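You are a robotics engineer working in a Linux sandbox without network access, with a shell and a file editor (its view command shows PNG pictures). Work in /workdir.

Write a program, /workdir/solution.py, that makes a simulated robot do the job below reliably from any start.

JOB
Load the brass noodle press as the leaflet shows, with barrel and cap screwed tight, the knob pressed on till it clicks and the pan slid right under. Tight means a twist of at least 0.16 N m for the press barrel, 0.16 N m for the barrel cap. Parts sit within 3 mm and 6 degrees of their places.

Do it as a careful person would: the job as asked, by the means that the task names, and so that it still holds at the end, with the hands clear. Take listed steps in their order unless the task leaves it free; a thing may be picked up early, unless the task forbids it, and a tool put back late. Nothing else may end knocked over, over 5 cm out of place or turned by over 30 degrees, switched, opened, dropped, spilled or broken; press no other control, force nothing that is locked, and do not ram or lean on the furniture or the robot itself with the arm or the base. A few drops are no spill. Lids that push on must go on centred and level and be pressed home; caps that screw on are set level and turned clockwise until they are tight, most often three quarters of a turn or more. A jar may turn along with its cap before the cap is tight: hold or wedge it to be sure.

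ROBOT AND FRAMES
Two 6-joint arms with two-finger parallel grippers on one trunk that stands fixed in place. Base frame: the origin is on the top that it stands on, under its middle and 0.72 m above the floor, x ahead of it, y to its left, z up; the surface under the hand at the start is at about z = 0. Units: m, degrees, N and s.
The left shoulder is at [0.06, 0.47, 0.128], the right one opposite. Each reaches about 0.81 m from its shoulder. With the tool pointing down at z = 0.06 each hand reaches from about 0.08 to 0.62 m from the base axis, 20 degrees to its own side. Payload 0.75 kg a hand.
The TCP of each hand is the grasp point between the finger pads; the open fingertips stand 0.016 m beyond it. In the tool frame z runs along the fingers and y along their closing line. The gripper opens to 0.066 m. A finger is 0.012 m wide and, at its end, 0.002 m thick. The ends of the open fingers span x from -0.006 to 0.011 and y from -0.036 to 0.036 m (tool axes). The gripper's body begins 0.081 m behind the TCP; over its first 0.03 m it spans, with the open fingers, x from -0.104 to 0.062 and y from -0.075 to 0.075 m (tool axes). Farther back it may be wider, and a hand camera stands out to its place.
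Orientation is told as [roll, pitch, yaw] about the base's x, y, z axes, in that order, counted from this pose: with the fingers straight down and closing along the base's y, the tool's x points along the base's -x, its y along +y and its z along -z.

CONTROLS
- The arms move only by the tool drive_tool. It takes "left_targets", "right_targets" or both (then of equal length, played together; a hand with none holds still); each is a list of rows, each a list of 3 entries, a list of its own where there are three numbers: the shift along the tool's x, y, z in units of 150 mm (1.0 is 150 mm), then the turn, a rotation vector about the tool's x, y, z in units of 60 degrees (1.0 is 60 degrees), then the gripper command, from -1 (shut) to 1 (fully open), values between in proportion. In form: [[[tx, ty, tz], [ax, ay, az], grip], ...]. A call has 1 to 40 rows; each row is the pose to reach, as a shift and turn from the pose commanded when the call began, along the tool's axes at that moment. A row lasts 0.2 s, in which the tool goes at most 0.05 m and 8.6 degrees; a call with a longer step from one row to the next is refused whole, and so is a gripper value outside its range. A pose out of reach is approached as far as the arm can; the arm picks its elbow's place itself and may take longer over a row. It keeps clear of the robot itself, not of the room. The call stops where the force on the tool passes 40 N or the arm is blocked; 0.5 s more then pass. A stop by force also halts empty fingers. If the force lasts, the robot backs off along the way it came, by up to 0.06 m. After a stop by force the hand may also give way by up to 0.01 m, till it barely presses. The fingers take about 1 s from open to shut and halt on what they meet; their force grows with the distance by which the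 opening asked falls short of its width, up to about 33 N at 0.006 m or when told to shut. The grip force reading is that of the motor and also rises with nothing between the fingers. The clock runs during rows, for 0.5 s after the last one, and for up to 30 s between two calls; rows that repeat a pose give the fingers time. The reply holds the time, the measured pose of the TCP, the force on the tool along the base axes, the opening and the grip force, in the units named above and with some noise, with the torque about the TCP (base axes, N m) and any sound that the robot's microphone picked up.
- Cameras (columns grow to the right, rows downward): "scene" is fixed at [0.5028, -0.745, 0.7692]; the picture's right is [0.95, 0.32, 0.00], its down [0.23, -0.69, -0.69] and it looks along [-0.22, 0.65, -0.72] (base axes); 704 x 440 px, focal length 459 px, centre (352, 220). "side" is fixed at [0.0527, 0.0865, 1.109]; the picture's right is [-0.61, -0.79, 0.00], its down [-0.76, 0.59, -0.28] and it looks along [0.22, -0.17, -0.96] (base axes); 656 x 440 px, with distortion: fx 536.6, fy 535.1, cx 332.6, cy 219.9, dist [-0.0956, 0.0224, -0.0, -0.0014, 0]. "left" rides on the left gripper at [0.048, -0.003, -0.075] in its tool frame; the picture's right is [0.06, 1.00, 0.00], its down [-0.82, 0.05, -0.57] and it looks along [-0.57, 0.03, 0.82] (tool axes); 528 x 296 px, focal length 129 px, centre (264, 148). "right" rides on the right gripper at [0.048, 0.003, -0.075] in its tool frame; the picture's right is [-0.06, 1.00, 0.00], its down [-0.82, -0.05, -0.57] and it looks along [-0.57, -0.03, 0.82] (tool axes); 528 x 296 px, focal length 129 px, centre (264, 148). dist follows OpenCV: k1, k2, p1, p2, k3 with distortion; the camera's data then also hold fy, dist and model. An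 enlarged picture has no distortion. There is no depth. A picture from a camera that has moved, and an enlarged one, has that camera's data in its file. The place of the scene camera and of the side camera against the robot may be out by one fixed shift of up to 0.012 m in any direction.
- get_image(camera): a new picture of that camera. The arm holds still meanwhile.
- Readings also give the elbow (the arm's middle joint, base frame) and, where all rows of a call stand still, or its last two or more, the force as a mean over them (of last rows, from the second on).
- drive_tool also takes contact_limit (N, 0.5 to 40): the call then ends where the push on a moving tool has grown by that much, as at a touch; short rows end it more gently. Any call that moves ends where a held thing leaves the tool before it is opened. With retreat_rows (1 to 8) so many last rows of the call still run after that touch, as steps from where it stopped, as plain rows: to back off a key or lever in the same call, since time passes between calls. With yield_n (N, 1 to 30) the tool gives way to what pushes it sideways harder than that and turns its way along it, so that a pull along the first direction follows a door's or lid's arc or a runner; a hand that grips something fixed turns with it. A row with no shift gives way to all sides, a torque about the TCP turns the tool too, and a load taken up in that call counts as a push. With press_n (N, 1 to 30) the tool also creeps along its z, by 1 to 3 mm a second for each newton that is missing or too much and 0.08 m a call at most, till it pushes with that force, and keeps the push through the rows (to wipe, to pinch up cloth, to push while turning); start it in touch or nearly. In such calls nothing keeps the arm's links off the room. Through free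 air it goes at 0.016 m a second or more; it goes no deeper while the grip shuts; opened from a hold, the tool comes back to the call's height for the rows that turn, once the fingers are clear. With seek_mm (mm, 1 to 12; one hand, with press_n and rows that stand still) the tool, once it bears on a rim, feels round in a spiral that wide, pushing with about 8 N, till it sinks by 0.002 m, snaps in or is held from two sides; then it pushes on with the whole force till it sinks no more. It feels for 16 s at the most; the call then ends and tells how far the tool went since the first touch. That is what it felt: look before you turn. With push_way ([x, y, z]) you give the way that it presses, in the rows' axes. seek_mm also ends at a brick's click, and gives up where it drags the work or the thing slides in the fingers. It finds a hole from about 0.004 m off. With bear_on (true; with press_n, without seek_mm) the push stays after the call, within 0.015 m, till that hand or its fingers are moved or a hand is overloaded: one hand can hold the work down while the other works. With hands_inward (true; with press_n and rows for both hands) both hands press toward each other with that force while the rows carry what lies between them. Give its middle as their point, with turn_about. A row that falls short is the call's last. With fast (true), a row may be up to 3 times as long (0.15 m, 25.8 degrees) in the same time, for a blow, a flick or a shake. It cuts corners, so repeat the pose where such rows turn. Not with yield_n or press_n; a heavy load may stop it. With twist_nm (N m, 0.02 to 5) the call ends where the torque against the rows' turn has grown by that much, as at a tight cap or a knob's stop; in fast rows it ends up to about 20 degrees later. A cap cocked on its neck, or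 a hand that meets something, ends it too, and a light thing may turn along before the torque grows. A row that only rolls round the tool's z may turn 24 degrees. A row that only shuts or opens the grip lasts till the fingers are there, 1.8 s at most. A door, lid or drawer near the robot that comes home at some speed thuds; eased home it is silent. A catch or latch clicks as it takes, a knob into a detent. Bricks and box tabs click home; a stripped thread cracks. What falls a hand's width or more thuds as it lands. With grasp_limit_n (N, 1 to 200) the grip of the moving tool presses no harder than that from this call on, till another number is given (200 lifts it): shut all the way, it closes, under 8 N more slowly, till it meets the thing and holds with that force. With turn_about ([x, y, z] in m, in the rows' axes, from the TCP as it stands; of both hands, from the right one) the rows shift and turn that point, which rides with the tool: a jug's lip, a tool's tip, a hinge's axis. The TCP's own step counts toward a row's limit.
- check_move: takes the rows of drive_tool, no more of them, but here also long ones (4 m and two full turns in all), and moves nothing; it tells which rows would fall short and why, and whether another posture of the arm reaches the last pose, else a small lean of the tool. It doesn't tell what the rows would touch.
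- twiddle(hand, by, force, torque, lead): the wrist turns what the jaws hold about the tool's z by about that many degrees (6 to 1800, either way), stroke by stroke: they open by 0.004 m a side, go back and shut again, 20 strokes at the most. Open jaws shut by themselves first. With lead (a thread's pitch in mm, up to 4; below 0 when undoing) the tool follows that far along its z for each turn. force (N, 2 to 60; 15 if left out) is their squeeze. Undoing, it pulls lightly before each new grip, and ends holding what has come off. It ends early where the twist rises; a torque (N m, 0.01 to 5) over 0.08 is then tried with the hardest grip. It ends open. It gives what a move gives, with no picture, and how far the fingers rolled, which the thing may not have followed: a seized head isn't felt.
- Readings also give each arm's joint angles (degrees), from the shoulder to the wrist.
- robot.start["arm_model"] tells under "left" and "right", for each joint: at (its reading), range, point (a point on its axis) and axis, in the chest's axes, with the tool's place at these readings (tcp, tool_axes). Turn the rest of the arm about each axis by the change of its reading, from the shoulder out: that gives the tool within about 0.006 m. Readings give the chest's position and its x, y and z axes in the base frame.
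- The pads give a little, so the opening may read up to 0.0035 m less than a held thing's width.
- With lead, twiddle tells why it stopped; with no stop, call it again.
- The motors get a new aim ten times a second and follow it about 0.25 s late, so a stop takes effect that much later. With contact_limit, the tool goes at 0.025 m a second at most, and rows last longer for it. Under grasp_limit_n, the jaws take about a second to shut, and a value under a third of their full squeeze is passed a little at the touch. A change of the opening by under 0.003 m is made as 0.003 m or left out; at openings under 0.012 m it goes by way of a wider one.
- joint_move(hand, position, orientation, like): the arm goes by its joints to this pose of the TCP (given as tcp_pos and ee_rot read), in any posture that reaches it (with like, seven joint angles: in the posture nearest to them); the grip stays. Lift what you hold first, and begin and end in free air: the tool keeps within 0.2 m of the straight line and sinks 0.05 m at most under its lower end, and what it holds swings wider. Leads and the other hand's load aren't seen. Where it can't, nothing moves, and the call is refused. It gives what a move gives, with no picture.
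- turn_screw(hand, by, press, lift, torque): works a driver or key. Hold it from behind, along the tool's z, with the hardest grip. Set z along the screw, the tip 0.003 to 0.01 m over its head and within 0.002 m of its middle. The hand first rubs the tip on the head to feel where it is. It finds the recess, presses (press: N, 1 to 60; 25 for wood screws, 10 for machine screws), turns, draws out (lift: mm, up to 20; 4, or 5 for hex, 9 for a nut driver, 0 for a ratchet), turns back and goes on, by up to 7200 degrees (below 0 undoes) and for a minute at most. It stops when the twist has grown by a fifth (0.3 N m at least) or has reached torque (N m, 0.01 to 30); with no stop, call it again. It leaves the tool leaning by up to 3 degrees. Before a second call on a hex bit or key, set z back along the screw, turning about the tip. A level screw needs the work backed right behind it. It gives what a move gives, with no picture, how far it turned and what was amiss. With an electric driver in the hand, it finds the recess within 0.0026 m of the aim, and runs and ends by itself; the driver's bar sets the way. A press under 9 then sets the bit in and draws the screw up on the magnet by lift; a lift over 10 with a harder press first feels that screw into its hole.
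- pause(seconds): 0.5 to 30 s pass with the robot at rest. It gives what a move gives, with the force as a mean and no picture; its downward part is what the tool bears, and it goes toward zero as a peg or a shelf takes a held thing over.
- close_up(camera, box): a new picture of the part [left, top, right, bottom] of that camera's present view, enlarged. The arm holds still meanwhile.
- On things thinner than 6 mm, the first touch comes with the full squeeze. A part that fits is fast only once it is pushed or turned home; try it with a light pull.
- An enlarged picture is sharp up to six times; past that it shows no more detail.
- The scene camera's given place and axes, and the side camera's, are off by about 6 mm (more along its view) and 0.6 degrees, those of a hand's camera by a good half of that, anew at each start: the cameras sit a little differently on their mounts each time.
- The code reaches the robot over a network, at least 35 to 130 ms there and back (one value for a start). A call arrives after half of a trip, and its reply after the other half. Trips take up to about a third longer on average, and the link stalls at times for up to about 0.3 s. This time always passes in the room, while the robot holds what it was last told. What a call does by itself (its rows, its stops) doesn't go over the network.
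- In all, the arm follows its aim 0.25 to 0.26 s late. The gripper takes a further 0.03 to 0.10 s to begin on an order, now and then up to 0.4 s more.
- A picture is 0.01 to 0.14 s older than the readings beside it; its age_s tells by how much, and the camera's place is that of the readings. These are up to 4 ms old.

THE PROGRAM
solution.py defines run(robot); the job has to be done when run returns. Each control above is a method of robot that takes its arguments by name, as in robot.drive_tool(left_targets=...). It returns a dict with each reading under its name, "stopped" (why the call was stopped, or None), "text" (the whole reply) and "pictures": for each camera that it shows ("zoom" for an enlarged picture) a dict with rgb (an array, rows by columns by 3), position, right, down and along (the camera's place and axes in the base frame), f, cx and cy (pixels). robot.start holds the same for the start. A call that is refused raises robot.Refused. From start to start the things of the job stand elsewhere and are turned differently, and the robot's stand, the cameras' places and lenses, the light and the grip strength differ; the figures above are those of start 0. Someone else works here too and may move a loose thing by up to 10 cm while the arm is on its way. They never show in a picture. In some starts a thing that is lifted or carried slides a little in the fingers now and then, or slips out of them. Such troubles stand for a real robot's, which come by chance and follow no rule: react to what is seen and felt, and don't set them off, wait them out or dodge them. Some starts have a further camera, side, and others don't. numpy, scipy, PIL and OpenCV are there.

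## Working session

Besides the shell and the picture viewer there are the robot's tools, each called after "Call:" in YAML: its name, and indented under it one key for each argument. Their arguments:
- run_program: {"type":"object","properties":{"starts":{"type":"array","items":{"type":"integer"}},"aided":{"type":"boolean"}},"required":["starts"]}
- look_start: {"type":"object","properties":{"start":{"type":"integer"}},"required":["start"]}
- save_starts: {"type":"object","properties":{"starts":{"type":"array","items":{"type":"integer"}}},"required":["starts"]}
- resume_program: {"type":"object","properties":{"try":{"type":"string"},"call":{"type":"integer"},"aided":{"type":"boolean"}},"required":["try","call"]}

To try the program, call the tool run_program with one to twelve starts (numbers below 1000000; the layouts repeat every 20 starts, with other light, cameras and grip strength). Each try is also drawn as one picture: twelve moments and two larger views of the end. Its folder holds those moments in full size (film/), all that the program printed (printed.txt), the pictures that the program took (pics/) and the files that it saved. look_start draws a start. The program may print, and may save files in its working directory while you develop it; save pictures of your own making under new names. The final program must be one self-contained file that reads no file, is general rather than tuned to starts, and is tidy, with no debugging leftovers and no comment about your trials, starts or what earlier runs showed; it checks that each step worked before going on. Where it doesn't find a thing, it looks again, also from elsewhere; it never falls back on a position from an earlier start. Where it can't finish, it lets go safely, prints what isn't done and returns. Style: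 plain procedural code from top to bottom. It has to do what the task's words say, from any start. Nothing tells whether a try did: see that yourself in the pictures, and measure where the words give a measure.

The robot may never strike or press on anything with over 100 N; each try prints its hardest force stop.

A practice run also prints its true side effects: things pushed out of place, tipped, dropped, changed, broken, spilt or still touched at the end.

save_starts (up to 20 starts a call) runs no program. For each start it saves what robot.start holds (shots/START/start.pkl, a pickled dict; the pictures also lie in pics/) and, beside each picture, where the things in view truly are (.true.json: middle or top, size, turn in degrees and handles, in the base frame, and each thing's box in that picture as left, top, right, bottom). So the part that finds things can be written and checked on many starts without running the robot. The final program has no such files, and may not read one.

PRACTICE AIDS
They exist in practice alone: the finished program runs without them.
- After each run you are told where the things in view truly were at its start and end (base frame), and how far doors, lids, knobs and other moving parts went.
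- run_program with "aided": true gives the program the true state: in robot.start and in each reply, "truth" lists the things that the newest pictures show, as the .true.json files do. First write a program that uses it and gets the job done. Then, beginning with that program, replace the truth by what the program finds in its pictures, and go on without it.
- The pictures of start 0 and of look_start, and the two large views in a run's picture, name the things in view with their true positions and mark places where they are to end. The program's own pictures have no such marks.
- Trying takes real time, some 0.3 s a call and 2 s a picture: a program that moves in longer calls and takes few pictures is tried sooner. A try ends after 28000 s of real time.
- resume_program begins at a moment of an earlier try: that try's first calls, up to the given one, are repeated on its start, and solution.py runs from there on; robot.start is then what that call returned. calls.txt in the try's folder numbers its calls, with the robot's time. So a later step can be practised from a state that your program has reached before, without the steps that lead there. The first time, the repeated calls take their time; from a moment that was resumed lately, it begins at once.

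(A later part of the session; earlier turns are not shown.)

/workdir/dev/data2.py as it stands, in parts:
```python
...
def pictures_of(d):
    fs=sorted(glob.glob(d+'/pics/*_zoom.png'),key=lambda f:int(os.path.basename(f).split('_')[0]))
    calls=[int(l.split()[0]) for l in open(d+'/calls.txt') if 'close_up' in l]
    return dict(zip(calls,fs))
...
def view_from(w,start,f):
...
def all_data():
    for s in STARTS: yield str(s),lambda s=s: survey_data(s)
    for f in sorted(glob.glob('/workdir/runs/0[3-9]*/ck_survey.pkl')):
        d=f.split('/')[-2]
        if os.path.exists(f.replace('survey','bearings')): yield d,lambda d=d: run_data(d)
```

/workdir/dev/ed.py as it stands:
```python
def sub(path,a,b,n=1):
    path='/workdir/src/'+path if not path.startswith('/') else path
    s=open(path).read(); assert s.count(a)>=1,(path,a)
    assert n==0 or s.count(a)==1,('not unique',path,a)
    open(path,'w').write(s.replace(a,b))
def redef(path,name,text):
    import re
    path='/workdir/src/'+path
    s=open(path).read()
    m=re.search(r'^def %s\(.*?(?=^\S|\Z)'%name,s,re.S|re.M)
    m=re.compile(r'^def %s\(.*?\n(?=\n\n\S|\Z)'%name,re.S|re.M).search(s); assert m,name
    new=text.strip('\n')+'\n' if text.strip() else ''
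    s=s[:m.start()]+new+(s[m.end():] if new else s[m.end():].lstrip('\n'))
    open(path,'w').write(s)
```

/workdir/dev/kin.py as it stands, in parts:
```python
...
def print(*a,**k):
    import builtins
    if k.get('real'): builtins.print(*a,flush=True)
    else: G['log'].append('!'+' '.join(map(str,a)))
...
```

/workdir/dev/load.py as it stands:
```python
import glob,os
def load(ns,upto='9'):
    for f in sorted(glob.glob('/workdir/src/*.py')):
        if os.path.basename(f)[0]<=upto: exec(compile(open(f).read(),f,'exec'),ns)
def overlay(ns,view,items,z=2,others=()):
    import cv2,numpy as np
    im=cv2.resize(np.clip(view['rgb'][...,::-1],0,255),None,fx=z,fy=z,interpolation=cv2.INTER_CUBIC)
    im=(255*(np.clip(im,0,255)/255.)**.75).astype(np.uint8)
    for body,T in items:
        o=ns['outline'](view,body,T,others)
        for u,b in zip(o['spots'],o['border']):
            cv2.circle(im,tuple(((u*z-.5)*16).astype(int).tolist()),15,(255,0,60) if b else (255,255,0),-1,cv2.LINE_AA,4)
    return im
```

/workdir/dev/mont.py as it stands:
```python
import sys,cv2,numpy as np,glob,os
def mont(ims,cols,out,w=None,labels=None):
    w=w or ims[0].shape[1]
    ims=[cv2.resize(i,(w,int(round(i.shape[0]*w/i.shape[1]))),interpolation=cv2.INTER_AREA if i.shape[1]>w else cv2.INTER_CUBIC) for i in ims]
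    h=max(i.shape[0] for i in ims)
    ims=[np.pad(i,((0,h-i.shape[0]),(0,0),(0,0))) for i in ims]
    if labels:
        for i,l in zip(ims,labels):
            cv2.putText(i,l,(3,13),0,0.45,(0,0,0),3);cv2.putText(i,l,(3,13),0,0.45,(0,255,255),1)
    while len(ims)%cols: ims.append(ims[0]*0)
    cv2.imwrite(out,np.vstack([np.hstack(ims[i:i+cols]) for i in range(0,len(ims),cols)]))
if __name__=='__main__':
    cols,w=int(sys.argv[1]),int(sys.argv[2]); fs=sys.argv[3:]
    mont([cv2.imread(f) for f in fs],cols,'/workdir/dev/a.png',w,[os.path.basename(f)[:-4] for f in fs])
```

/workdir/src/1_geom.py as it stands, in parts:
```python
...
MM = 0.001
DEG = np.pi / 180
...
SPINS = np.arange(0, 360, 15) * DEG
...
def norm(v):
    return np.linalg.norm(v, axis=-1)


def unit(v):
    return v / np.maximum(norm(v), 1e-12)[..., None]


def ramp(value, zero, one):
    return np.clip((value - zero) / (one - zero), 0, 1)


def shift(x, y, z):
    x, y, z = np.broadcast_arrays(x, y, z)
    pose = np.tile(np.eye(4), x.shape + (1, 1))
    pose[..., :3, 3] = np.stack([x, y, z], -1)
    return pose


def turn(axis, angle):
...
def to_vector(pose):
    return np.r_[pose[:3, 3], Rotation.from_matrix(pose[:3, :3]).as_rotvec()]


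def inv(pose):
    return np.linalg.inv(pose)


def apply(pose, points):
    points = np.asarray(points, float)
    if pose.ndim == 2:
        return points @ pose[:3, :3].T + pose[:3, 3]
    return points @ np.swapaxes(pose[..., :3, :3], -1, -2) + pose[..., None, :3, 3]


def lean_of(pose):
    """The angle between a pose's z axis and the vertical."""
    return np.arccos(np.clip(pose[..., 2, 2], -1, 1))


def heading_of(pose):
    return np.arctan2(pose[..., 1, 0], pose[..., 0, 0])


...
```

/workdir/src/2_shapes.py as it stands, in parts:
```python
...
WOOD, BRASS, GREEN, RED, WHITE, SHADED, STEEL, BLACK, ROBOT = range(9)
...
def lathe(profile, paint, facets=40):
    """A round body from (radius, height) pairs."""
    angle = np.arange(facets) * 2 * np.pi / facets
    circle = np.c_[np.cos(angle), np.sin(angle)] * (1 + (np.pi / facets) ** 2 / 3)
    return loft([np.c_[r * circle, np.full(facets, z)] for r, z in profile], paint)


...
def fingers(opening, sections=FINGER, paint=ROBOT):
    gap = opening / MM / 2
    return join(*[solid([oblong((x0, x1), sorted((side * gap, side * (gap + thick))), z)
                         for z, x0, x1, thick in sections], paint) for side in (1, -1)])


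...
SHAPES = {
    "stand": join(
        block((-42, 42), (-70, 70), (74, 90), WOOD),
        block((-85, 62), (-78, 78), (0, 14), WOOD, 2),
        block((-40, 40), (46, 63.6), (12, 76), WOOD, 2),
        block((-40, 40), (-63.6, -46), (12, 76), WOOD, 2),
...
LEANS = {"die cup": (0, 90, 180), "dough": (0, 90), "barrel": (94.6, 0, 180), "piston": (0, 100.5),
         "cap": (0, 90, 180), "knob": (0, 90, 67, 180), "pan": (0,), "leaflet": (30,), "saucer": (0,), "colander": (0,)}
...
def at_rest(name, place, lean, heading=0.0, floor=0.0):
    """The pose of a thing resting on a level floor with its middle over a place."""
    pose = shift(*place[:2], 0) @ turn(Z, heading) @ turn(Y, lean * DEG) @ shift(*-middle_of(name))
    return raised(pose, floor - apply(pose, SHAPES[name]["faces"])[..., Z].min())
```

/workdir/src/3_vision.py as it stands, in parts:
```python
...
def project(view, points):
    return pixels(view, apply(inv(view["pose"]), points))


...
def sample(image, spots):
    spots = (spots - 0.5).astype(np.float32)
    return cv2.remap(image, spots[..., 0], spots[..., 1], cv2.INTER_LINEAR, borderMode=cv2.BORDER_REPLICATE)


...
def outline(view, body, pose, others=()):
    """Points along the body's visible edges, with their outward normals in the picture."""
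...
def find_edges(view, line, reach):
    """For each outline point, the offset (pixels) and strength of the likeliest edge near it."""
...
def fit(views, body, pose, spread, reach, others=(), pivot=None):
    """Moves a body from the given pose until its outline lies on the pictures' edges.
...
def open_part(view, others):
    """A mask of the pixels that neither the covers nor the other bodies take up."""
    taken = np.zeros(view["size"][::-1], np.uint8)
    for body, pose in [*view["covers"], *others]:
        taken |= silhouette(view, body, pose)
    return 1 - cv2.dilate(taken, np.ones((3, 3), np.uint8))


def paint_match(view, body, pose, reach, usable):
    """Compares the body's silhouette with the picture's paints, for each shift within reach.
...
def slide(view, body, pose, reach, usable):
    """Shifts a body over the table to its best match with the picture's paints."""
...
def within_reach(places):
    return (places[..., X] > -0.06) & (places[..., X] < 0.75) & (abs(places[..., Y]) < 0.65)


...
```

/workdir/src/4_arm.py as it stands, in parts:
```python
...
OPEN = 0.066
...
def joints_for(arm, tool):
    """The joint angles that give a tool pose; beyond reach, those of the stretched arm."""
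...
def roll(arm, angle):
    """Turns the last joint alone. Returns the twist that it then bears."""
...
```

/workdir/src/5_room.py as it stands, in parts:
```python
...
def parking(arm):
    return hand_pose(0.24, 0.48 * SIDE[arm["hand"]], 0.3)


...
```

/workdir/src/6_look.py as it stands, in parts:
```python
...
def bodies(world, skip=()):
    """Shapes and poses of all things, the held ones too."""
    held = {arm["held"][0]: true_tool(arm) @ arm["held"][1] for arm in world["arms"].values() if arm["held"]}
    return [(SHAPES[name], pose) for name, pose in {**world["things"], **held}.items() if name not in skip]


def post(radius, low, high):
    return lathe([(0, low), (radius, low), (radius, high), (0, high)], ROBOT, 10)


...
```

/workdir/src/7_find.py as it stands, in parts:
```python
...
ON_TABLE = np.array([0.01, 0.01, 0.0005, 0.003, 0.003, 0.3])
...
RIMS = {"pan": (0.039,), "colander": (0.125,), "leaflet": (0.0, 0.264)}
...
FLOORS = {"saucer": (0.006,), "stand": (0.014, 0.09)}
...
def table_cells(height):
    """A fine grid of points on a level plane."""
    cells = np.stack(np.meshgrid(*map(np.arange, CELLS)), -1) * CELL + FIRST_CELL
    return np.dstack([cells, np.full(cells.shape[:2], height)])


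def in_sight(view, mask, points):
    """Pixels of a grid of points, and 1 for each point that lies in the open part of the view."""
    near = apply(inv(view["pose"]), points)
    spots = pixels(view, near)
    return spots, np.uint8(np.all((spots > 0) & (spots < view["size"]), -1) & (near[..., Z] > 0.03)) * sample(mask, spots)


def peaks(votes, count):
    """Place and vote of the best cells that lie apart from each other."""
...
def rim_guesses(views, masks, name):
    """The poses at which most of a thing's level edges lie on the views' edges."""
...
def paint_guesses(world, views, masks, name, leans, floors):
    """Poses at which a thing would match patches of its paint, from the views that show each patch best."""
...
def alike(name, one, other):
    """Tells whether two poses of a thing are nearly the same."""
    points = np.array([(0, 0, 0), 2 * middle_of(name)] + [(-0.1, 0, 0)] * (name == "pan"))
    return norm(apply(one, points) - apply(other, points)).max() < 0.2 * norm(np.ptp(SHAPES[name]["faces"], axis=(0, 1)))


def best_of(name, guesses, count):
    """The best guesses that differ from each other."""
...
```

```bash
cd /workdir/dev && cat > t9.py <<'EOF'
from data2 import *
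def lying():
    d='/workdir/runs/048_start71'
    w,n,start=pickle.load(open(d+'/ck_barrel.pkl','rb')); w['things'].pop('piston')
    for a in w['arms'].values(): a['read']=joints_for(a,parking(a))-a['offsets']
    P=pictures_of(d); fix=w['things']['stand']@shift(-.33,.05,0)
    return lambda a,b: ([view_from(w,start,P[k]) for k in P if a<k<=b][:14],w,dict(piston=fix@at_rest('piston',(0.305,-0.249),100.5,-137*DEG)))
V,w,T=lying()(539,559)
body=SHAPES['piston']; masks=[open_part(v,bodies(w,['saucer'])) for v in V]
P=T['piston']
showing=[v for k,v in enumerate(V) if paint_match(v,body,P,0,masks[k])[2]>0.25]
f=fit(showing,body,P,ON_TABLE,0.008,bodies(w,['saucer']))
print(f['score'],f['count'],to_vector(inv(P)@f['pose'])*np.r_[[1000]*3,[57]*3])
ims=[]
for v in showing:
    g=fit([v],body,f['pose'],ON_TABLE,0.004,bodies(w,['saucer']))
    print(v['tag'],'%.2f'%g['score'],g['count'],to_vector(inv(f['pose'])@g['pose'])*np.r_[[1000]*3,[57]*3], v['f']/norm(v['pose'][:3,3]-P[:3,3])/1000)
    z=4; im=overlay(globals(),v,[(body,f['pose'])],z)
    c=project(v,apply(P,[0,0,.04]))*z; r=int(0.075*v['f']/apply(inv(v['pose']),P[:3,3])[2]*z)
    im=cv2.getRectSubPix(im,(2*r,2*r),tuple(map(float,c))); ims.append(cv2.resize(im,(380,380),interpolation=cv2.INTER_AREA))
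while len(ims)%4: ims.append(ims[0]*0)
cv2.imwrite('a.png',np.vstack([np.hstack(ims[k:k+4]) for k in range(0,len(ims),4)]))
EOF
python3 t9.py
```

```text
0.7511509378895082 610 [-0.01 -1.66  1.16 -2.51  0.01 -0.47]
scene 0.76 60 [ 0.1   0.49 -0.53 -0.85  0.   -0.16] 0.42536841197060726
scene 0.82 120 [ 0.02 -0.2  -0.13  0.44  0.02  0.08] 0.879047922867751
side 0.72 39 [ 0.07 -0.91 -0.36 -0.24 -0.   -0.04] 0.2785219955003726
side 0.56 89 [ 0.26 -2.24 -1.4  -3.27 -0.   -0.61] 0.6215683922330973
left 0.82 46 [ 0.12 -0.32 -0.63 -1.57 -0.   -0.29] 0.4804327299159818
left 0.70 31 [-0.06  1.79  0.28 -0.26 -0.   -0.05] 0.4862684424664789
right 0.88 120 [ 0.16 -0.1  -0.8  -0.15  0.01 -0.03] 0.6177996626903167
right 0.82 100 [-0.07 -0.08  0.26 -0.49  0.01 -0.09] 0.7258837038481043
```

View /workdir/dev/a.png

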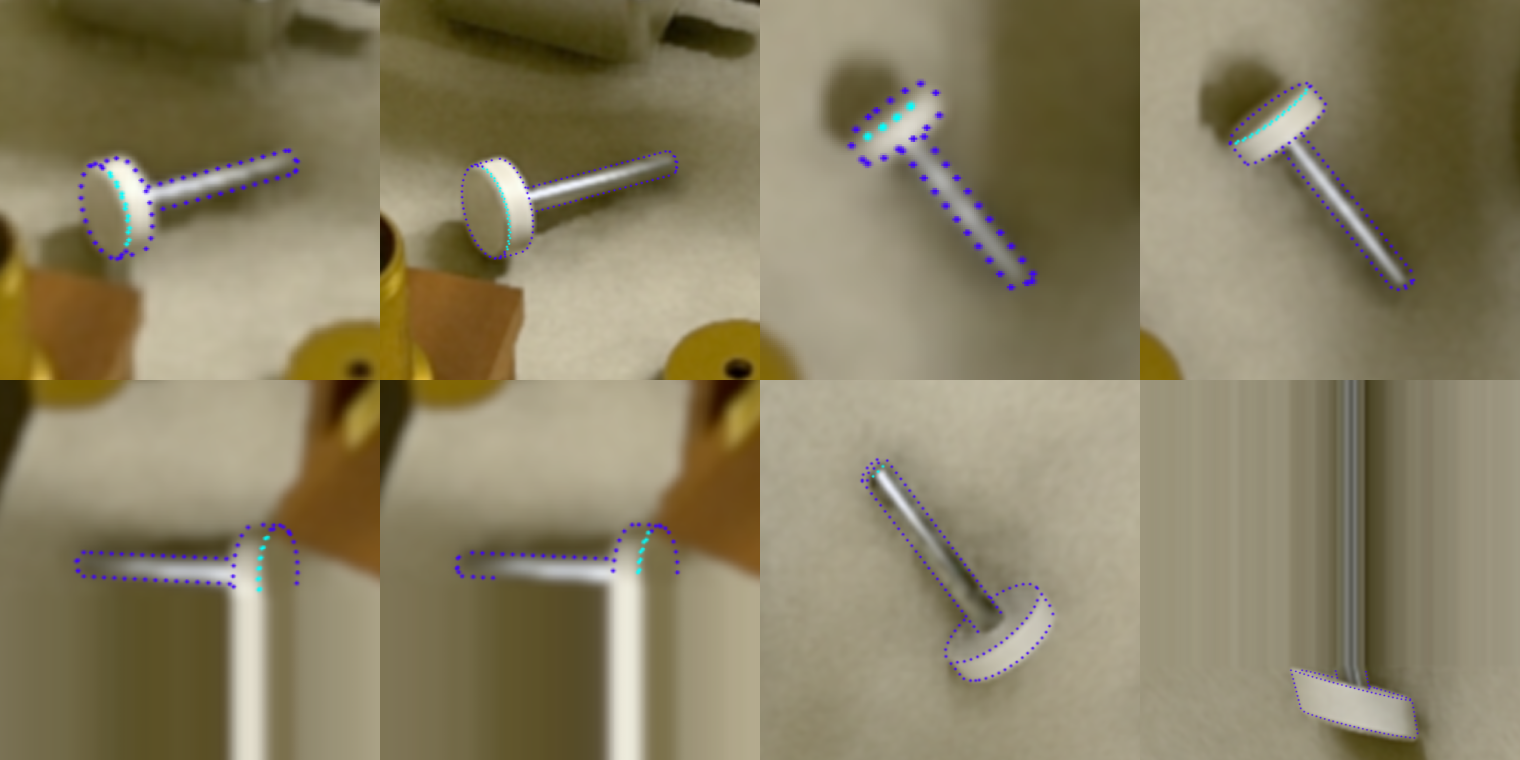

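```bash
cd /workdir/dev && cat > t9.py <<'EOF'
from data2 import *
def lying():
    d='/workdir/runs/048_start71'
    w,n,start=pickle.load(open(d+'/ck_barrel.pkl','rb')); w['things'].pop('piston')
    for a in w['arms'].values(): a['read']=joints_for(a,parking(a))-a['offsets']
    P=pictures_of(d); fix=w['things']['stand']@shift(-.33,.05,0)
    return lambda a,b: ([view_from(w,start,P[k]) for k in P if a<k<=b][:14],w,dict(piston=fix@at_rest('piston',(0.305,-0.249),100.5,-137*DEG)))
def job(a):
    V,w,T=lying()(a,a+20)
    body=SHAPES['piston']; masks=[open_part(v,bodies(w,['saucer'])) for v in V]
    P=T['piston']
    showing=[v for k,v in enumerate(V) if paint_match(v,body,P,0,masks[k])[2]>0.25]
    P=fit(showing,body,P,ON_TABLE,0.008,bodies(w,['saucer']))['pose']
    for reach in (0.004,0.008):
      for dh in (0,7):
        out='%d reach %.3f dh %d:'%(a,reach,dh); t0=time.time()
        for along in np.arange(-10,11,2.5):
            Q=at_rest('piston',apply(P,[0,0,0.044+along*MM]),100.5,heading_of(P@turn(Y,-100.5*DEG))+dh*DEG)
            out+=' %.2f'%fit(showing,body,Q,ON_TABLE,reach,bodies(w,['saucer']))['score']
        print(out,'%.0fs'%(time.time()-t0),flush=True)
import multiprocessing as mp
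cv2.setNumThreads(1)
with mp.Pool(2) as p: p.map(job,(519,539,582),1)
EOF
python3 t9.py
```

```text
519 reach 0.004 dh 0: 0.52 0.52 0.57 0.64 0.65 0.65 0.51 0.47 0.46 6s
539 reach 0.004 dh 0: 0.61 0.49 0.71 0.73 0.75 0.76 0.64 0.53 0.55 7s
539 reach 0.004 dh 7: 0.57 0.45 0.65 0.71 0.74 0.64 0.46 0.48 0.54 6s
519 reach 0.004 dh 7: 0.48 0.44 0.46 0.61 0.64 0.56 0.47 0.46 0.47 7s
539 reach 0.008 dh 0: 0.59 0.60 0.75 0.75 0.75 0.75 0.75 0.54 0.54 14s
519 reach 0.008 dh 0: 0.51 0.51 0.67 0.65 0.65 0.64 0.65 0.46 0.46 14s
539 reach 0.008 dh 7: 0.60 0.55 0.75 0.75 0.76 0.76 0.66 0.54 0.54 10s
519 reach 0.008 dh 7: 0.51 0.50 0.65 0.66 0.66 0.66 0.65 0.47 0.46 10s
582 reach 0.004 dh 0: 0.59 0.53 0.71 0.76 0.77 0.76 0.68 0.53 0.52 1s
582 reach 0.004 dh 7: 0.59 0.43 0.60 0.74 0.73 0.61 0.47 0.42 0.50 1s
582 reach 0.008 dh 0: 0.59 0.58 0.76 0.76 0.76 0.77 0.76 0.52 0.52 2s
582 reach 0.008 dh 7: 0.57 0.58 0.76 0.76 0.76 0.76 0.77 0.52 0.52 2s
```

```bash
cd /workdir/dev && cat > e1.py <<'EOF'
from ed import *
redef('7_find.py','rod_guesses','''
def streaks(views, masks, height, way):
    """For each cell of a level plane, how many views show a thin streak through it, and how many see the cell."""
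    cells, votes = table_cells(height), 0.0
    for view, mask in zip(views, masks):
        light, across = np.log(view["rgb"] + 20), 0.008 * unit(np.cross(cells - view["pose"][:3, 3], way))
        (first, one), (last, other) = [in_sight(view, mask, cells + side * across) for side in (-1, 1)]
        left, *inner, right = [sample(light, first + k * (last - first)) for k in (0, 0.32, 0.5, 0.68, 1)]
        streak = norm(inner - (left + right) / 2).max(0) - norm(left - right) / 2
        votes = votes + np.dstack([one * other * ramp(streak, 0.07, 0.35), one * other])
    return votes * within_reach(cells)[..., None]


def rod_guesses(views, masks, lean):
    """Poses at which the piston's rod lies on a thin streak in the views, as it does in any light."""
    if lean == 0:
        votes = sum(streaks(views, masks, height, [0, 0, 1]) for height in (0.02, 0.035, 0.05, 0.065, 0.08))
        return [(at_rest("piston", place, 0), vote) for place, vote in peaks(votes[..., 0] / (votes[..., 1] + 8), 6)]
    found = []
    for heading in SPINS[:12]:
        way = turn(Z, heading)[:3, X]
        across = streaks(views, masks, 0.011, way)
        votes = sum(np.roll(across, np.round(k * way[[Y, X]]).astype(int), (0, 1)) for k in range(-12, 13, 6))
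        found += [(at_rest("piston", place, lean, heading), vote)
                  for place, vote in peaks(votes[..., 0] / (votes[..., 1] + 8), 2)]
    return [(at_rest("piston", apply(pose, [0, 0, along]), lean, heading_of(pose) + swap), vote)
            for pose, vote in best_of("piston", found, 3) for along in np.arange(0.017, 0.072, 0.009)
            for swap in (0, np.pi)]
''')
EOF
python3 e1.py && time python3 t8.py 3
```

```text
ly0 all 8s|   0.61/0.19/413  0.49/0.23/591  0.44/0.32/606  x0.38/0.42/79  0.38/0.31/156  0.38/0.25/382 21s|   0.78/0.34/646  0.78/0.33/622  0.78/0.38/647  0.78/0.41/641 *0.78/0.43/668  0.78/0.46/657 *0.78/0.46/703  0.78/0.46/656 *0.78/0.65/722  0.78/0.49/672 *0.78/0.52/750  0.78/0.48/670 *0.78/0.41/760  0.78/0.39/662  0.66/0.28/531  0.66/0.23/646  0.66/0.27/519  0.66/0.27/587  0.66/0.29/508  0.66/0.28/515  0.66/0.36/477  0.66/0.26/510  0.66/0.31/455  0.66/0.27/490  0.66/0.32/419  0.66/0.22/471  0.66/0.31/407  0.66/0.22/460  0.63/0.25/736  0.63/0.26/783  0.63/0.27/733  0.63/0.30/755  0.63/0.27/716  0.63/0.30/748  0.63/0.28/698  0.63/0.29/742  0.63/0.24/677  0.63/0.31/729  0.63/0.24/634  0.63/0.26/719  0.63/0.24/603  0.63/0.23/691
ly1 all 8s|   0.72/0.27/283  0.50/0.36/597  0.38/0.30/206  0.35/0.23/273  0.35/0.16/570  0.31/0.28/272 30s|   0.76/0.35/547  0.76/0.31/566  0.76/0.43/517  0.76/0.32/568 *0.76/0.53/527  0.76/0.38/567 *0.76/0.51/534  0.76/0.44/569 *0.76/0.75/611  0.76/0.49/526 *0.76/0.55/626  0.76/0.51/519 *0.76/0.60/644  0.76/0.46/498  0.63/0.23/611  0.63/0.23/815  0.63/0.28/600  0.63/0.22/788  0.63/0.30/563  0.63/0.24/706  0.63/0.29/494  0.63/0.27/634  0.63/0.29/460  0.63/0.25/608  0.63/0.33/426  0.63/0.26/589  0.63/0.30/393  0.63/0.26/561  0.58/0.27/483  0.58/0.21/703  0.58/0.31/461  0.58/0.27/619  0.58/0.33/417  0.58/0.31/604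  0.58/0.35/382  0.58/0.30/587  0.58/0.35/307  0.58/0.30/502  0.58/0.32/280  0.58/0.24/482  0.58/0.24/280  0.58/0.24/464
ly0 noside 9s|   0.46/0.14/315  0.46/0.32/128  0.40/0.31/218  0.39/0.31/474  x0.38/0.42/79  0.38/0.26/475 15s|   0.71/0.35/517  0.71/0.33/496  0.71/0.36/519  0.71/0.41/517 *0.71/0.42/537  0.71/0.44/526 *0.71/0.48/572  0.71/0.45/530 *0.71/0.67/592  0.71/0.49/541 *0.71/0.52/619  0.71/0.47/542  0.71/0.37/609  0.71/0.38/537  0.59/0.24/385  0.59/0.20/491  0.59/0.22/374  0.59/0.23/452  0.59/0.23/364  0.59/0.23/380  0.59/0.31/330  0.59/0.22/382  0.59/0.28/304  0.59/0.19/357  0.59/0.30/269  0.59/0.18/338  0.59/0.30/257  0.59/0.20/324  0.59/0.20/520  0.59/0.24/553  0.59/0.25/523  0.59/0.30/541  0.59/0.28/492  0.59/0.32/522  0.59/0.28/468  0.59/0.30/519  0.59/0.26/395  0.59/0.25/519  0.59/0.20/407  0.59/0.27/509  0.59/0.16/407  0.59/0.22/509
ly1 noside 6s|   0.62/0.24/231  0.43/0.25/202  0.39/0.22/797  0.38/0.26/243  0.37/0.30/477  0.32/0.46/346 17s|   0.70/0.35/419  0.70/0.32/440  0.70/0.43/389  0.70/0.33/439 *0.70/0.58/394  0.70/0.39/441 *0.70/0.54/400  0.70/0.46/439 *0.70/0.81/483  0.70/0.50/400 *0.70/0.53/495  0.70/0.51/394 *0.70/0.58/493  0.70/0.52/368  0.60/0.41/425  0.60/0.37/429  0.60/0.44/394  0.60/0.38/424  0.60/0.44/382  0.60/0.42/395  0.60/0.40/466  0.60/0.42/368  0.60/0.32/475  0.60/0.37/356  0.60/0.28/479  0.60/0.43/343  0.60/0.26/480  0.60/0.44/324  0.57/0.28/390  0.57/0.17/600  0.57/0.26/378  0.57/0.18/546  0.57/0.28/362  0.57/0.24/448  0.57/0.21/300  0.57/0.24/444  0.57/0.24/279  0.57/0.27/405  0.57/0.23/260  0.57/0.24/391  0.57/0.21/242  0.57/0.23/326
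ly2 all 10s|   0.71/0.32/259  0.50/0.27/643  0.40/0.34/654  0.38/0.30/244  0.37/0.25/359  0.30/0.18/428 17s|   0.76/0.34/542  0.76/0.34/543  0.76/0.42/538  0.76/0.41/543 *0.76/0.51/542  0.76/0.47/537 *0.76/0.51/543  0.76/0.49/537 *0.76/0.76/616  0.76/0.46/531 *0.76/0.56/745  0.76/0.50/527 *0.76/0.57/759  0.76/0.48/518  0.64/0.29/358  0.64/0.27/447  0.64/0.31/360  0.64/0.31/418  0.64/0.35/360  0.64/0.35/355  0.64/0.38/370  0.64/0.36/359  0.64/0.37/370  0.64/0.37/360  0.64/0.33/372  0.64/0.27/375  0.64/0.28/370  0.64/0.27/379  0.63/0.30/768  0.63/0.27/955  0.63/0.31/703  0.63/0.31/887  0.63/0.36/588  0.63/0.30/866  0.63/0.39/436  0.63/0.31/822  0.63/0.35/337  0.63/0.30/743  0.63/0.32/312  0.63/0.29/659  0.63/0.27/310  0.63/0.25/592
ly2 noside 5s|   0.56/0.36/152  0.56/0.26/171  0.45/0.27/364  0.44/0.25/492  0.44/0.32/145  0.41/0.36/283 13s|   0.71/0.31/393  0.71/0.29/414  0.71/0.38/412  0.71/0.35/412 *0.71/0.48/409  0.71/0.43/409 *0.71/0.47/410  0.71/0.45/408 *0.71/0.61/409  0.71/0.42/402 *0.71/0.52/488  0.71/0.48/400 *0.71/0.49/543  0.71/0.49/394  0.64/0.32/420  0.64/0.30/418  0.64/0.38/413  0.64/0.35/412  0.64/0.37/415  0.64/0.39/409 *0.64/0.47/455  0.64/0.38/407 *0.64/0.55/597  0.64/0.45/399 *0.64/0.55/598  0.64/0.43/396  0.64/0.41/615  0.64/0.44/388  0.62/0.23/568  0.62/0.24/757  0.62/0.31/513  0.62/0.29/697  0.62/0.35/411  0.62/0.31/671  0.62/0.37/290  0.62/0.32/635  0.62/0.29/184  0.62/0.27/566  0.62/0.26/182  0.62/0.29/479  0.62/0.22/181  0.62/0.25/437
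real	4m17.456s
user	6m26.042s
sys	0m4.944s
```

```bash
cd /workdir/dev && cat > e1.py <<'EOF'
from ed import *
redef('7_find.py','search','''
def merit_of(views, masks, name, found, vote):
    """How well the views bear out a fit. The piston is told by its outline alone, for its paint changes with light."""
    if name == "piston":
        return found["score"] * found["count"] / (found["count"] + 20) - 0.2
    if name not in RIMS:
        matches = [paint_match(view, SHAPES[name], found["pose"], 0.003, mask) for view, mask in zip(views, masks)]
        vote = sum(table.max() for table, _, _ in matches) / (sum(share for _, _, share in matches) + 0.2)
    unusual = abs(lean_of(found["pose"]) / DEG - LEANS[name][0]) > 10
    return 0.5 * (max(vote, 0) + found["score"]) - 0.04 * unusual


def search(world, views, name, leans, support="saucer"):
    """The merit and the pose of the fit that the views bear out best for a thing.

    With the saucer as the support it looks on the table too.
    """
    body, others, on_table = SHAPES[name], bodies(world, [name, "saucer"]), support == "saucer"
    hiding = bodies(world, [name] if name == "piston" and on_table else [name, support])
    if support == "stand":
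        hiding.append((post(24, 90, 97), world["things"]["stand"]))
    masks = [open_part(view, hiding) for view in views]
    if name in RIMS:
        guesses = rim_guesses(views, masks, name)
    else:
        guesses = paint_guesses(world, views, masks, name, leans, FLOORS[support] + (0.0,) * on_table)
    guesses = best_of(name, guesses, 3 + 3 * len(leans))
    if name == "piston" and on_table:
        guesses += [guess for lean in leans for guess in rod_guesses(views, masks, lean)]
    results = [(0.0, None)]
    for pose, vote in guesses:
        showing = [(view, mask) for view, mask in zip(views, masks) if paint_match(view, body, pose, 0, mask)[2] > 0.25]
        if showing:
            some_views, their_masks = zip(*showing)
            found = fit(some_views, body, pose, ON_TABLE, 0.03 if name == "leaflet" else 0.008, others)
            results.append((merit_of(some_views, their_masks, name, found, vote), found["pose"]))
    return max(results, key=lambda result: result[0])
''')
sub('7_find.py','''in best_of("piston", found, 3) for along in np.arange(0.017, 0.072, 0.009)''','''in best_of("piston", found, 2) for along in np.arange(0.017, 0.072, 0.009)''')
EOF
python3 e1.py && cat > t7.py <<'EOF'
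from data2 import *
_m=merit_of; LOG=[]
def merit_of(v,m,name,found,vote):
    r=_m(v,m,name,found,vote); LOG.append((r,found['pose'],found['count'])); return r
def job(item):
    tag,get=DATA[item]
    V,w,T=get()
    for n in ('leaflet','colander','barrel','cap','die cup','knob','saucer','dough','pan'):
        if n in T: w['things'][n]=fit(V,SHAPES[n],T[n],ON_TABLE,0.008,[])['pose']
    w['things'].pop('piston',None)
    out=tag
    for which in ('all','noside'):
        U=[v for v in V if which=='all' or v['tag']!='side']
        LOG.clear(); t0=time.time(); search(w,U,'piston',(0,))
        good=[m for m,P,n in LOG if alike('piston',P,T['piston'])]; bad=[m for m,P,n in LOG if not alike('piston',P,T['piston'])]
        out+=' | %s %.2f vs %.2f %.0fs'%(which,max(good+[0]),max(bad+[0]),time.time()-t0)
    print(out,flush=True)
DATA=list(all_data())
import multiprocessing as mp
cv2.setNumThreads(1)
with mp.Pool(2) as p: p.map(job,range(len(DATA)),1)
EOF
time python3 t7.py > t7.log 2>&1; cat t7.log
```

```text
Still running in the background as job /tmp/bash_jobs.1000/fa600867f8f5 (pid 9609).
```

```bash
cd /workdir && python3 dev/mont.py 2 760 runs/048_start66/pics/1014_zoom.png runs/048_start66/pics/1056_zoom.png; cat dev/t7.log
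```

```text
21 | all 0.00 vs 0.00 19s | noside 0.00 vs 0.00 12s
20 | all 0.00 vs 0.00 19s | noside 0.00 vs 0.00 13s
23 | all 0.00 vs 0.00 17s | noside 0.00 vs 0.00 19s
2 | all 0.00 vs 0.00 19s | noside 0.00 vs 0.00 17s
24 | all 0.00 vs 0.00 17s | noside 0.00 vs 0.00 12s
25 | all 0.00 vs 0.00 22s | noside 0.00 vs 0.00 13s
26 | all 0.00 vs 0.00 14s | noside 0.00 vs 0.00 12s
27 | all 0.00 vs 0.00 16s | noside 0.00 vs 0.00 16s
28 | all 0.00 vs 0.00 17s | noside 0.00 vs 0.00 12s
29 | all 0.00 vs 0.00 17s | noside 0.00 vs 0.00 12s
30 | all 0.00 vs 0.00 16s | noside 0.00 vs 0.00 15s
31 | all 0.00 vs 0.00 21s | noside 0.00 vs 0.00 16s
32 | all 0.00 vs 0.00 24s | noside 0.00 vs 0.00 17s
33 | all 0.00 vs 0.00 22s | noside 0.00 vs 0.00 13s
34 | all 0.00 vs 0.00 16s | noside 0.00 vs 0.00 10s
35 | all 0.00 vs 0.00 13s | noside 0.00 vs 0.00 12s
36 | all 0.00 vs 0.00 15s | noside 0.00 vs 0.00 15s
37 | all 0.00 vs 0.00 24s | noside 0.00 vs 0.00 16s
38 | all 0.00 vs 0.00 22s | noside 0.00 vs 0.00 11s
39 | all 0.00 vs 0.00 18s | noside 0.00 vs 0.00 11s
034_start42 | all 0.00 vs 0.00 17s | noside 0.00 vs 0.00 11s
035_start40 | all 0.00 vs 0.00 19s | noside 0.00 vs 0.00 14s
035_start41 | all 0.00 vs 0.00 18s | noside 0.00 vs 0.00 11s
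035_start43 | all 0.00 vs 0.00 15s | noside 0.00 vs 0.00 12s
035_start44 | all 0.00 vs 0.00 18s | noside 0.00 vs 0.00 15s
037_start41 | all 0.00 vs 0.00 17s | noside 0.00 vs 0.00 12s
037_start43 | all 0.00 vs 0.00 16s | noside 0.00 vs 0.00 17s
037_start49 | all 0.00 vs 0.00 17s | noside 0.00 vs 0.00 10s
037_start50 | all 0.00 vs 0.00 17s | noside 0.00 vs 0.00 14s
046_start61 | all 0.00 vs 0.00 17s | noside 0.00 vs 0.00 13s
046_start64 | all 0.00 vs 0.00 23s | noside 0.00 vs 0.00 16s
```

View /workdir/dev/a.png

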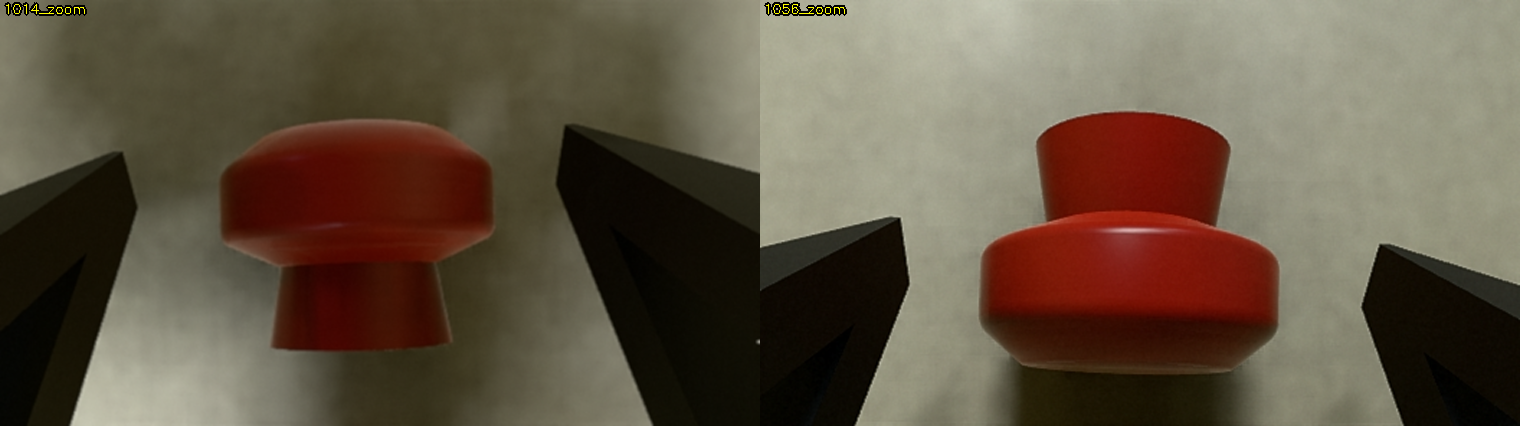

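```bash
kill -- -$(cat /tmp/bash_jobs.1000/fa600867f8f5/pid); cd /workdir/dev && sed -i 's/^def job(item):/import data; data.merit_of=merit_of\ndef job(item):/' t7.py && (nohup python3 t7.py > t7.log 2>&1 &) ; cd .. ; grep -n "knob" runs/048_start66/log.txt | cut -c1-200 | head -60; ls runs/048_start66/pics | sed -n '1,1000p' | grep png | awk -F_ '{print $1}' | sort -n | tail -50 | tr '\n' ' '
```

```text
2:[52 62s] SURVEY {'leaflet': ([612.0, 21.0, 135.0], 30), 'colander': ([634.0, 432.0, 62.0], 0), 'barrel': ([447.0, 199.0, 26.0], 95), 'cap': ([412.0, -130.0, 8.0], 0), 'die cup': ([176.0, -55.0, 9.0]
329:[856 894s] ===== knob cpu 129
330:[856 894s] PLAN knob right 23 29.999999999999996 None 0.6s
331:[856 894s] TAKE knob est [ 105.47 -246.36   15.5 ] lean 0 truth ([0.098, -0.246, 0.016], 0, 90.0)
332:[858 900s]  fit knob 0.88 n118 moved [ 0.55  1.06 -1.21] [ 0.03 -0.19 -8.81] sd [0.74 0.16 0.9  0.43 0.42 2.8 ]
333:[858 900s]  fit knob 0.91 n119 moved [ 0.18 -0.58 -0.88] [ 0.06 -0.17 -6.24] sd [0.78 0.16 0.94 0.43 0.42 1.92]
334:[860 907s]  fit knob 0.82 n222 moved [-2.82  0.36 -1.16] [-0.29 -0.22  1.97] sd [0.15 0.06 0.18 0.32 0.25 2.65]
336:[865 910s]  fit knob 0.79 n244 moved [ 0.24 -0.01  0.73] [-0.2   0.14  0.72] sd [0.13 0.05 0.15 0.28 0.22 2.46]
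338:[871 914s]  fit knob 0.52 n242 moved [-0.28  0.01  0.75] [-0.07  0.25 -0.17] sd [0.15 0.06 0.14 0.3  0.22 2.7 ]
340:[875 919s] GRASP knob right opening 40.3 est [-235.39 -244.7    14.94] truth ([0.097, -0.245, 0.016], 0, 90.0) tilt 31
343:[878 924s] DROP knob from [ 209.38 -158.86   97.98]
344:[880 927s] PRINT Setback: the knob slipped out of the fingers.
346:[905 956s] SURVEY {'knob': ([301.0, -215.0, 15.0], 180)} stand [341.14  -3.09]
347:[905 956s] PLAN knob right 37 135.0 (array([0.17, 0.15, 0.02]), np.float64(90.0)) 61.5s
348:[905 956s] TAKE knob est [ 301.39 -215.3    15.3 ] lean 180 truth ([0.2, -0.155, 0.112], 17, 42.0)
349:[907 991s]  fit knob 0.81 n111 moved [-1.7   4.29 -0.59] [-0.06  0.04  4.01] sd [0.6  0.93 0.77 0.39 0.39 3.71]
350:[907 991s]  fit knob 0.81 n112 moved [-1.93  1.57 -0.56] [-0.04  0.03  4.13] sd [0.6  0.92 0.76 0.39 0.39 3.7 ]
351:[909 996s]  fit knob 0.88 n140 moved [ 3.67 -4.4   0.54] [-0.47 -0.21 -0.95] sd [0.07 0.09 0.33 0.35 0.3  2.71]
353:[915 1000s]  fit knob 0.84 n148 moved [-0.1   0.01  0.22] [-0.33 -0.3  -1.1 ] sd [0.07 0.07 0.28 0.31 0.29 2.45]
355:[923 1006s]  fit knob 0.80 n143 moved [0.1  0.22 1.49] [-0.4  -0.07 -0.47] sd [0.08 0.08 0.19 0.28 0.29 2.64]
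357:[927 1010s] GRASP knob right opening 40.3 est [ -35.02 -212.91   17.  ] truth ([0.297, -0.211, 0.016], 180, 35.0) tilt 48
361:[941 1027s] PLAN knob right 2 -127.5 (array([ 0.09, -0.13,  0.02]), np.float64(90.0)) 34.0s
362:[941 1027s] TAKE knob est [180.1  161.13  21.08] lean 90 truth ([0.174, 0.153, 0.021], 90, -44.0)
363:[943 1062s]  fit knob 0.67 n150 moved [ 7.04 -6.12 -0.82] [-0.14  0.14  0.15] sd [0.45 0.39 0.68 0.42 0.42 0.63]
364:[943 1062s]  fit knob 0.67 n150 moved [-1.21  1.49 -0.86] [-0.13  0.13  0.25] sd [0.45 0.39 0.67 0.42 0.42 0.64]
365:[945 1067s]  fit knob 0.43 n182 moved [ 1.12 -1.26 -0.16] [ 0.11 -0.15 -1.18] sd [0.1  0.11 0.5  0.42 0.42 0.35]
367:[953 1072s]  fit knob 0.42 n181 moved [0.02 0.03 0.18] [ 0.15 -0.18  0.24] sd [0.09 0.1  0.47 0.41 0.41 0.31]
369:[961 1078s]  fit knob 0.34 n183 moved [-0.87  0.7  -1.88] [ 0.06 -0.05 -1.21] sd [0.13 0.13 0.36 0.42 0.41 0.36]
370:[961 1078s] PRINT Setback: the knob is not where it was.
372:[986 1115s] SURVEY {'knob': ([186.0, 151.0, 21.0], 90)} stand [341.14  -3.09]
373:[986 1115s] PLAN knob left 26 52.5 None 0.8s
374:[986 1115s] TAKE knob est [186.17 151.48  21.15] lean 90 truth ([0.174, 0.153, 0.021], 90, -44.0)
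375:[988 1126s]  fit knob 0.94 n158 moved [ 0.03 -0.21 -2.05] [-0.01  0.01  0.35] sd [0.38 0.29 0.48 0.41 0.41 0.51]
376:[988 1126s]  fit knob 0.94 n158 moved [ 1.55  1.02 -2.05] [-0.    0.01  0.35] sd [0.38 0.29 0.48 0.41 0.41 0.51]
377:[990 1130s]  fit knob 0.57 n229 moved [-0.59  0.05  0.13] [-0.09  0.11  0.92] sd [0.08 0.07 0.33 0.36 0.36 0.29]
379:[995 1133s]  fit knob 0.53 n228 moved [-0.36  0.08  0.2 ] [-0.12  0.13 -0.38] sd [0.08 0.07 0.3  0.36 0.36 0.27]
381:[1002 1138s]  fit knob 0.32 n225 moved [-0.44 -0.15 -0.99] [ 0.12 -0.13  0.11] sd [0.18 0.15 0.45 0.39 0.39 0.31]
382:[1002 1138s] PRINT Setback: the knob is not where it was.
384:[1027 1162s] SURVEY {'knob': ([186.0, 152.0, 21.0], 90)} stand [341.14  -3.09]
385:[1027 1162s] PLAN knob left 12 -52.5 None 0.8s
386:[1027 1162s] TAKE knob est [186.04 151.59  20.86] lean 90 truth ([0.174, 0.153, 0.021], 90, -44.0)
387:[1029 1172s]  fit knob 0.94 n128 moved [-1.52 -3.29 -1.59] [ 0.07 -0.07  4.35] sd [0.4  0.33 0.51 0.43 0.43 0.84]
388:[1029 1172s]  fit knob 0.93 n128 moved [-0.04 -2.06 -1.6 ] [ 0.06 -0.07  4.4 ] sd [0.4  0.33 0.51 0.43 0.43 0.85]
389:[1031 1173s]  fit knob 0.77 n242 moved [ 1.32 -0.24  0.49] [ 0.17 -0.16 -0.22] sd [0.12 0.14 0.17 0.38 0.37 0.37]
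391:[1035 1176s]  fit knob 0.76 n257 moved [-0.19 -0.13  0.34] [ 0.02 -0.02  0.02] sd [0.11 0.13 0.14 0.37 0.37 0.41]
393:[1042 1180s]  fit knob 0.63 n255 moved [ 0.31 -0.57  0.74] [-0.22  0.19  0.75] sd [0.12 0.19 0.11 0.44 0.44 1.09]
395:[1047 1185s] GRASP knob left opening 40.3 est [-157.92  149.52   20.86] truth ([0.175, 0.153, 0.021], 90, -44.0) tilt 37
417:[1088 1237s] DONE knob truth ([0.33, 0.0, 0.23], 0, -156.0)
418:[1088 1237s] checkpoint knob
1149 1154 1161 1168 1177 1178 1179 1180 1181 1182 1184 1185 1187 1188 1191 1192 1194 1195 1198 1201 1206 1212 1219 1221 1222 1223 1225 1226 1227 1229 1230 1231 1245 1246 1247 1260 1267 1273 1279 1280 1281 1292 1293 1294 1296 1297 1298 1317 1318 1319 
```

```bash
cd /workdir/dev && cat > t10.py <<'EOF'
from data2 import *
import data
cv2.setNumThreads(1)
d='/workdir/runs/048_start66'
w,n,start=pickle.load(open(d+'/ck_cap.pkl','rb')); P=pictures_of(d)
for a in w['arms'].values(): a['read']=joints_for(a,parking(a))-a['offsets']
sets=[((860,865,871),at_rest('knob',(0.1055,-0.2455),0)),((909,915,923),at_rest('knob',(0.304,-0.216),180)),((945,953,961,990,995,1002,1031,1035,1042),None)]
def body_of(p):
    r0,r1,z1,z2,z3,r4,b=p
    return lathe([(0,0),(r0,0),(r1,z1),(21-b*1.0,z2-b*.5),(21,z2+b*.5),(21,z3-b*.5),(21-b,z3+b*.6),(r4,31),(0,31)],RED)
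p0=np.array([14,12,13,17.5,26,14,0.8]); B=body_of(p0)
items=[]
for calls,T in sets:
    for c in calls:
        v=view_from(w,start,P[c]); v['covers']=[(fingers(OPEN),v['covers'][-1][1])]
        G=[T] if T is not None else [at_rest('knob',(0.186,0.152),90,h*DEG) for h in range(0,360,30)]
        best=max((fit([v],B,slide(v,B,g,0.02,open_part(v,[]))[0],[.01,.01,.003,.02,.02,.3],0.005) for g in G),key=lambda f:f['score'])
        old=fit([v],SHAPES['knob'],best['pose'],[.003,.003,.003,.02,.02,.1],0.002)
        print(c,'%.2f old %.2f'%(best['score'],old['score']),best['count'],flush=True); items.append((v,best['pose']))
def cost(p,show=False):
    B=body_of(p); tot=[]; ims=[]
    for v,T in items:
        f=fit([v],B,T,[.003,.003,.003,.03,.03,.1],0.001)
        l=outline(v,B,f['pose']); o,s=find_edges(v,l,4.0); sc=v['f']/norm(v['pose'][:3,3]-T[:3,3])/1000
        tot.append(np.mean(np.where(s>0.1,np.minimum(abs(o/sc),0.6),0.6)[l['border']]))
        if show: ims.append(overlay(globals(),v,[(B,f['pose'])],1)); print('%.2f'%f['score'],end=' ')
    if show:
        ims+=[ims[0]*0]*(-len(ims)%3); cv2.imwrite('a.png',np.vstack([np.hstack(ims[k:k+3]) for k in range(0,len(ims),3)]))
    return np.mean(tot)
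p=p0.copy(); best=cost(p); print(best)
for step in (0.6,0.3,0.15):
    for rep in range(2):
        for k in range(len(p)):
            for s in (1,-1):
                while True:
                    q=p.copy(); q[k]+=s*step; c=cost(q)
                    if c<best-1e-4: p,best=q,c
                    else: break
        print(step,p,best,flush=True)
cost(p,True)
EOF
time python3 t10.py; cat t7.log
```

```text
860 0.80 old 0.81 197
865 0.70 old 0.79 200
871 0.62 old 0.49 207
909 0.93 old 0.92 194
915 0.91 old 0.89 214
923 0.83 old 0.80 196
945 0.61 old 0.45 227
953 0.61 old 0.46 227
961 0.29 old 0.23 229
990 0.62 old 0.57 221
995 0.55 old 0.53 221
1002 0.41 old 0.37 217
1031 0.67 old 0.77 203
1035 0.71 old 0.77 203
1042 0.67 old 0.63 202
0.2633995582313163
0.6 [14.6 12.6 12.4 16.9 26.  15.2  0.8] 0.2292038063804063
0.6 [14.  12.  12.4 16.9 26.  15.2  0.8] 0.22038385187747087
0.3 [14.  12.  12.1 16.6 26.  15.5  0.8] 0.21436909146204247
0.3 [14.  12.  12.1 16.6 26.3 15.8  0.8] 0.2131683358224354
0.15 [14.   12.   12.25 16.6  26.3  15.65  0.8 ] 0.2106252607292761
0.15 [14.   12.   12.25 16.6  26.3  15.65  0.8 ] 0.2106252607292761
0.81 0.80 0.71 0.93 0.87 0.84 0.77 0.78 0.30 0.73 0.63 0.45 0.81 0.77 0.68 20 | all 0.65 vs 0.23 16s | noside 0.64 vs 0.18 20s
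21 | all 0.61 vs 0.15 24s | noside 0.62 vs 0.15 26s
2 | all 0.64 vs 0.17 36s | noside 0.60 vs 0.11 33s
23 | all 0.66 vs 0.17 31s | noside 0.65 vs 0.13 34s
24 | all 0.62 vs 0.20 34s | noside 0.60 vs 0.17 28s
25 | all 0.60 vs 0.20 36s | noside 0.53 vs 0.33 26s
real	3m47.222s
user	2m34.555s
sys	0m0.339s
```

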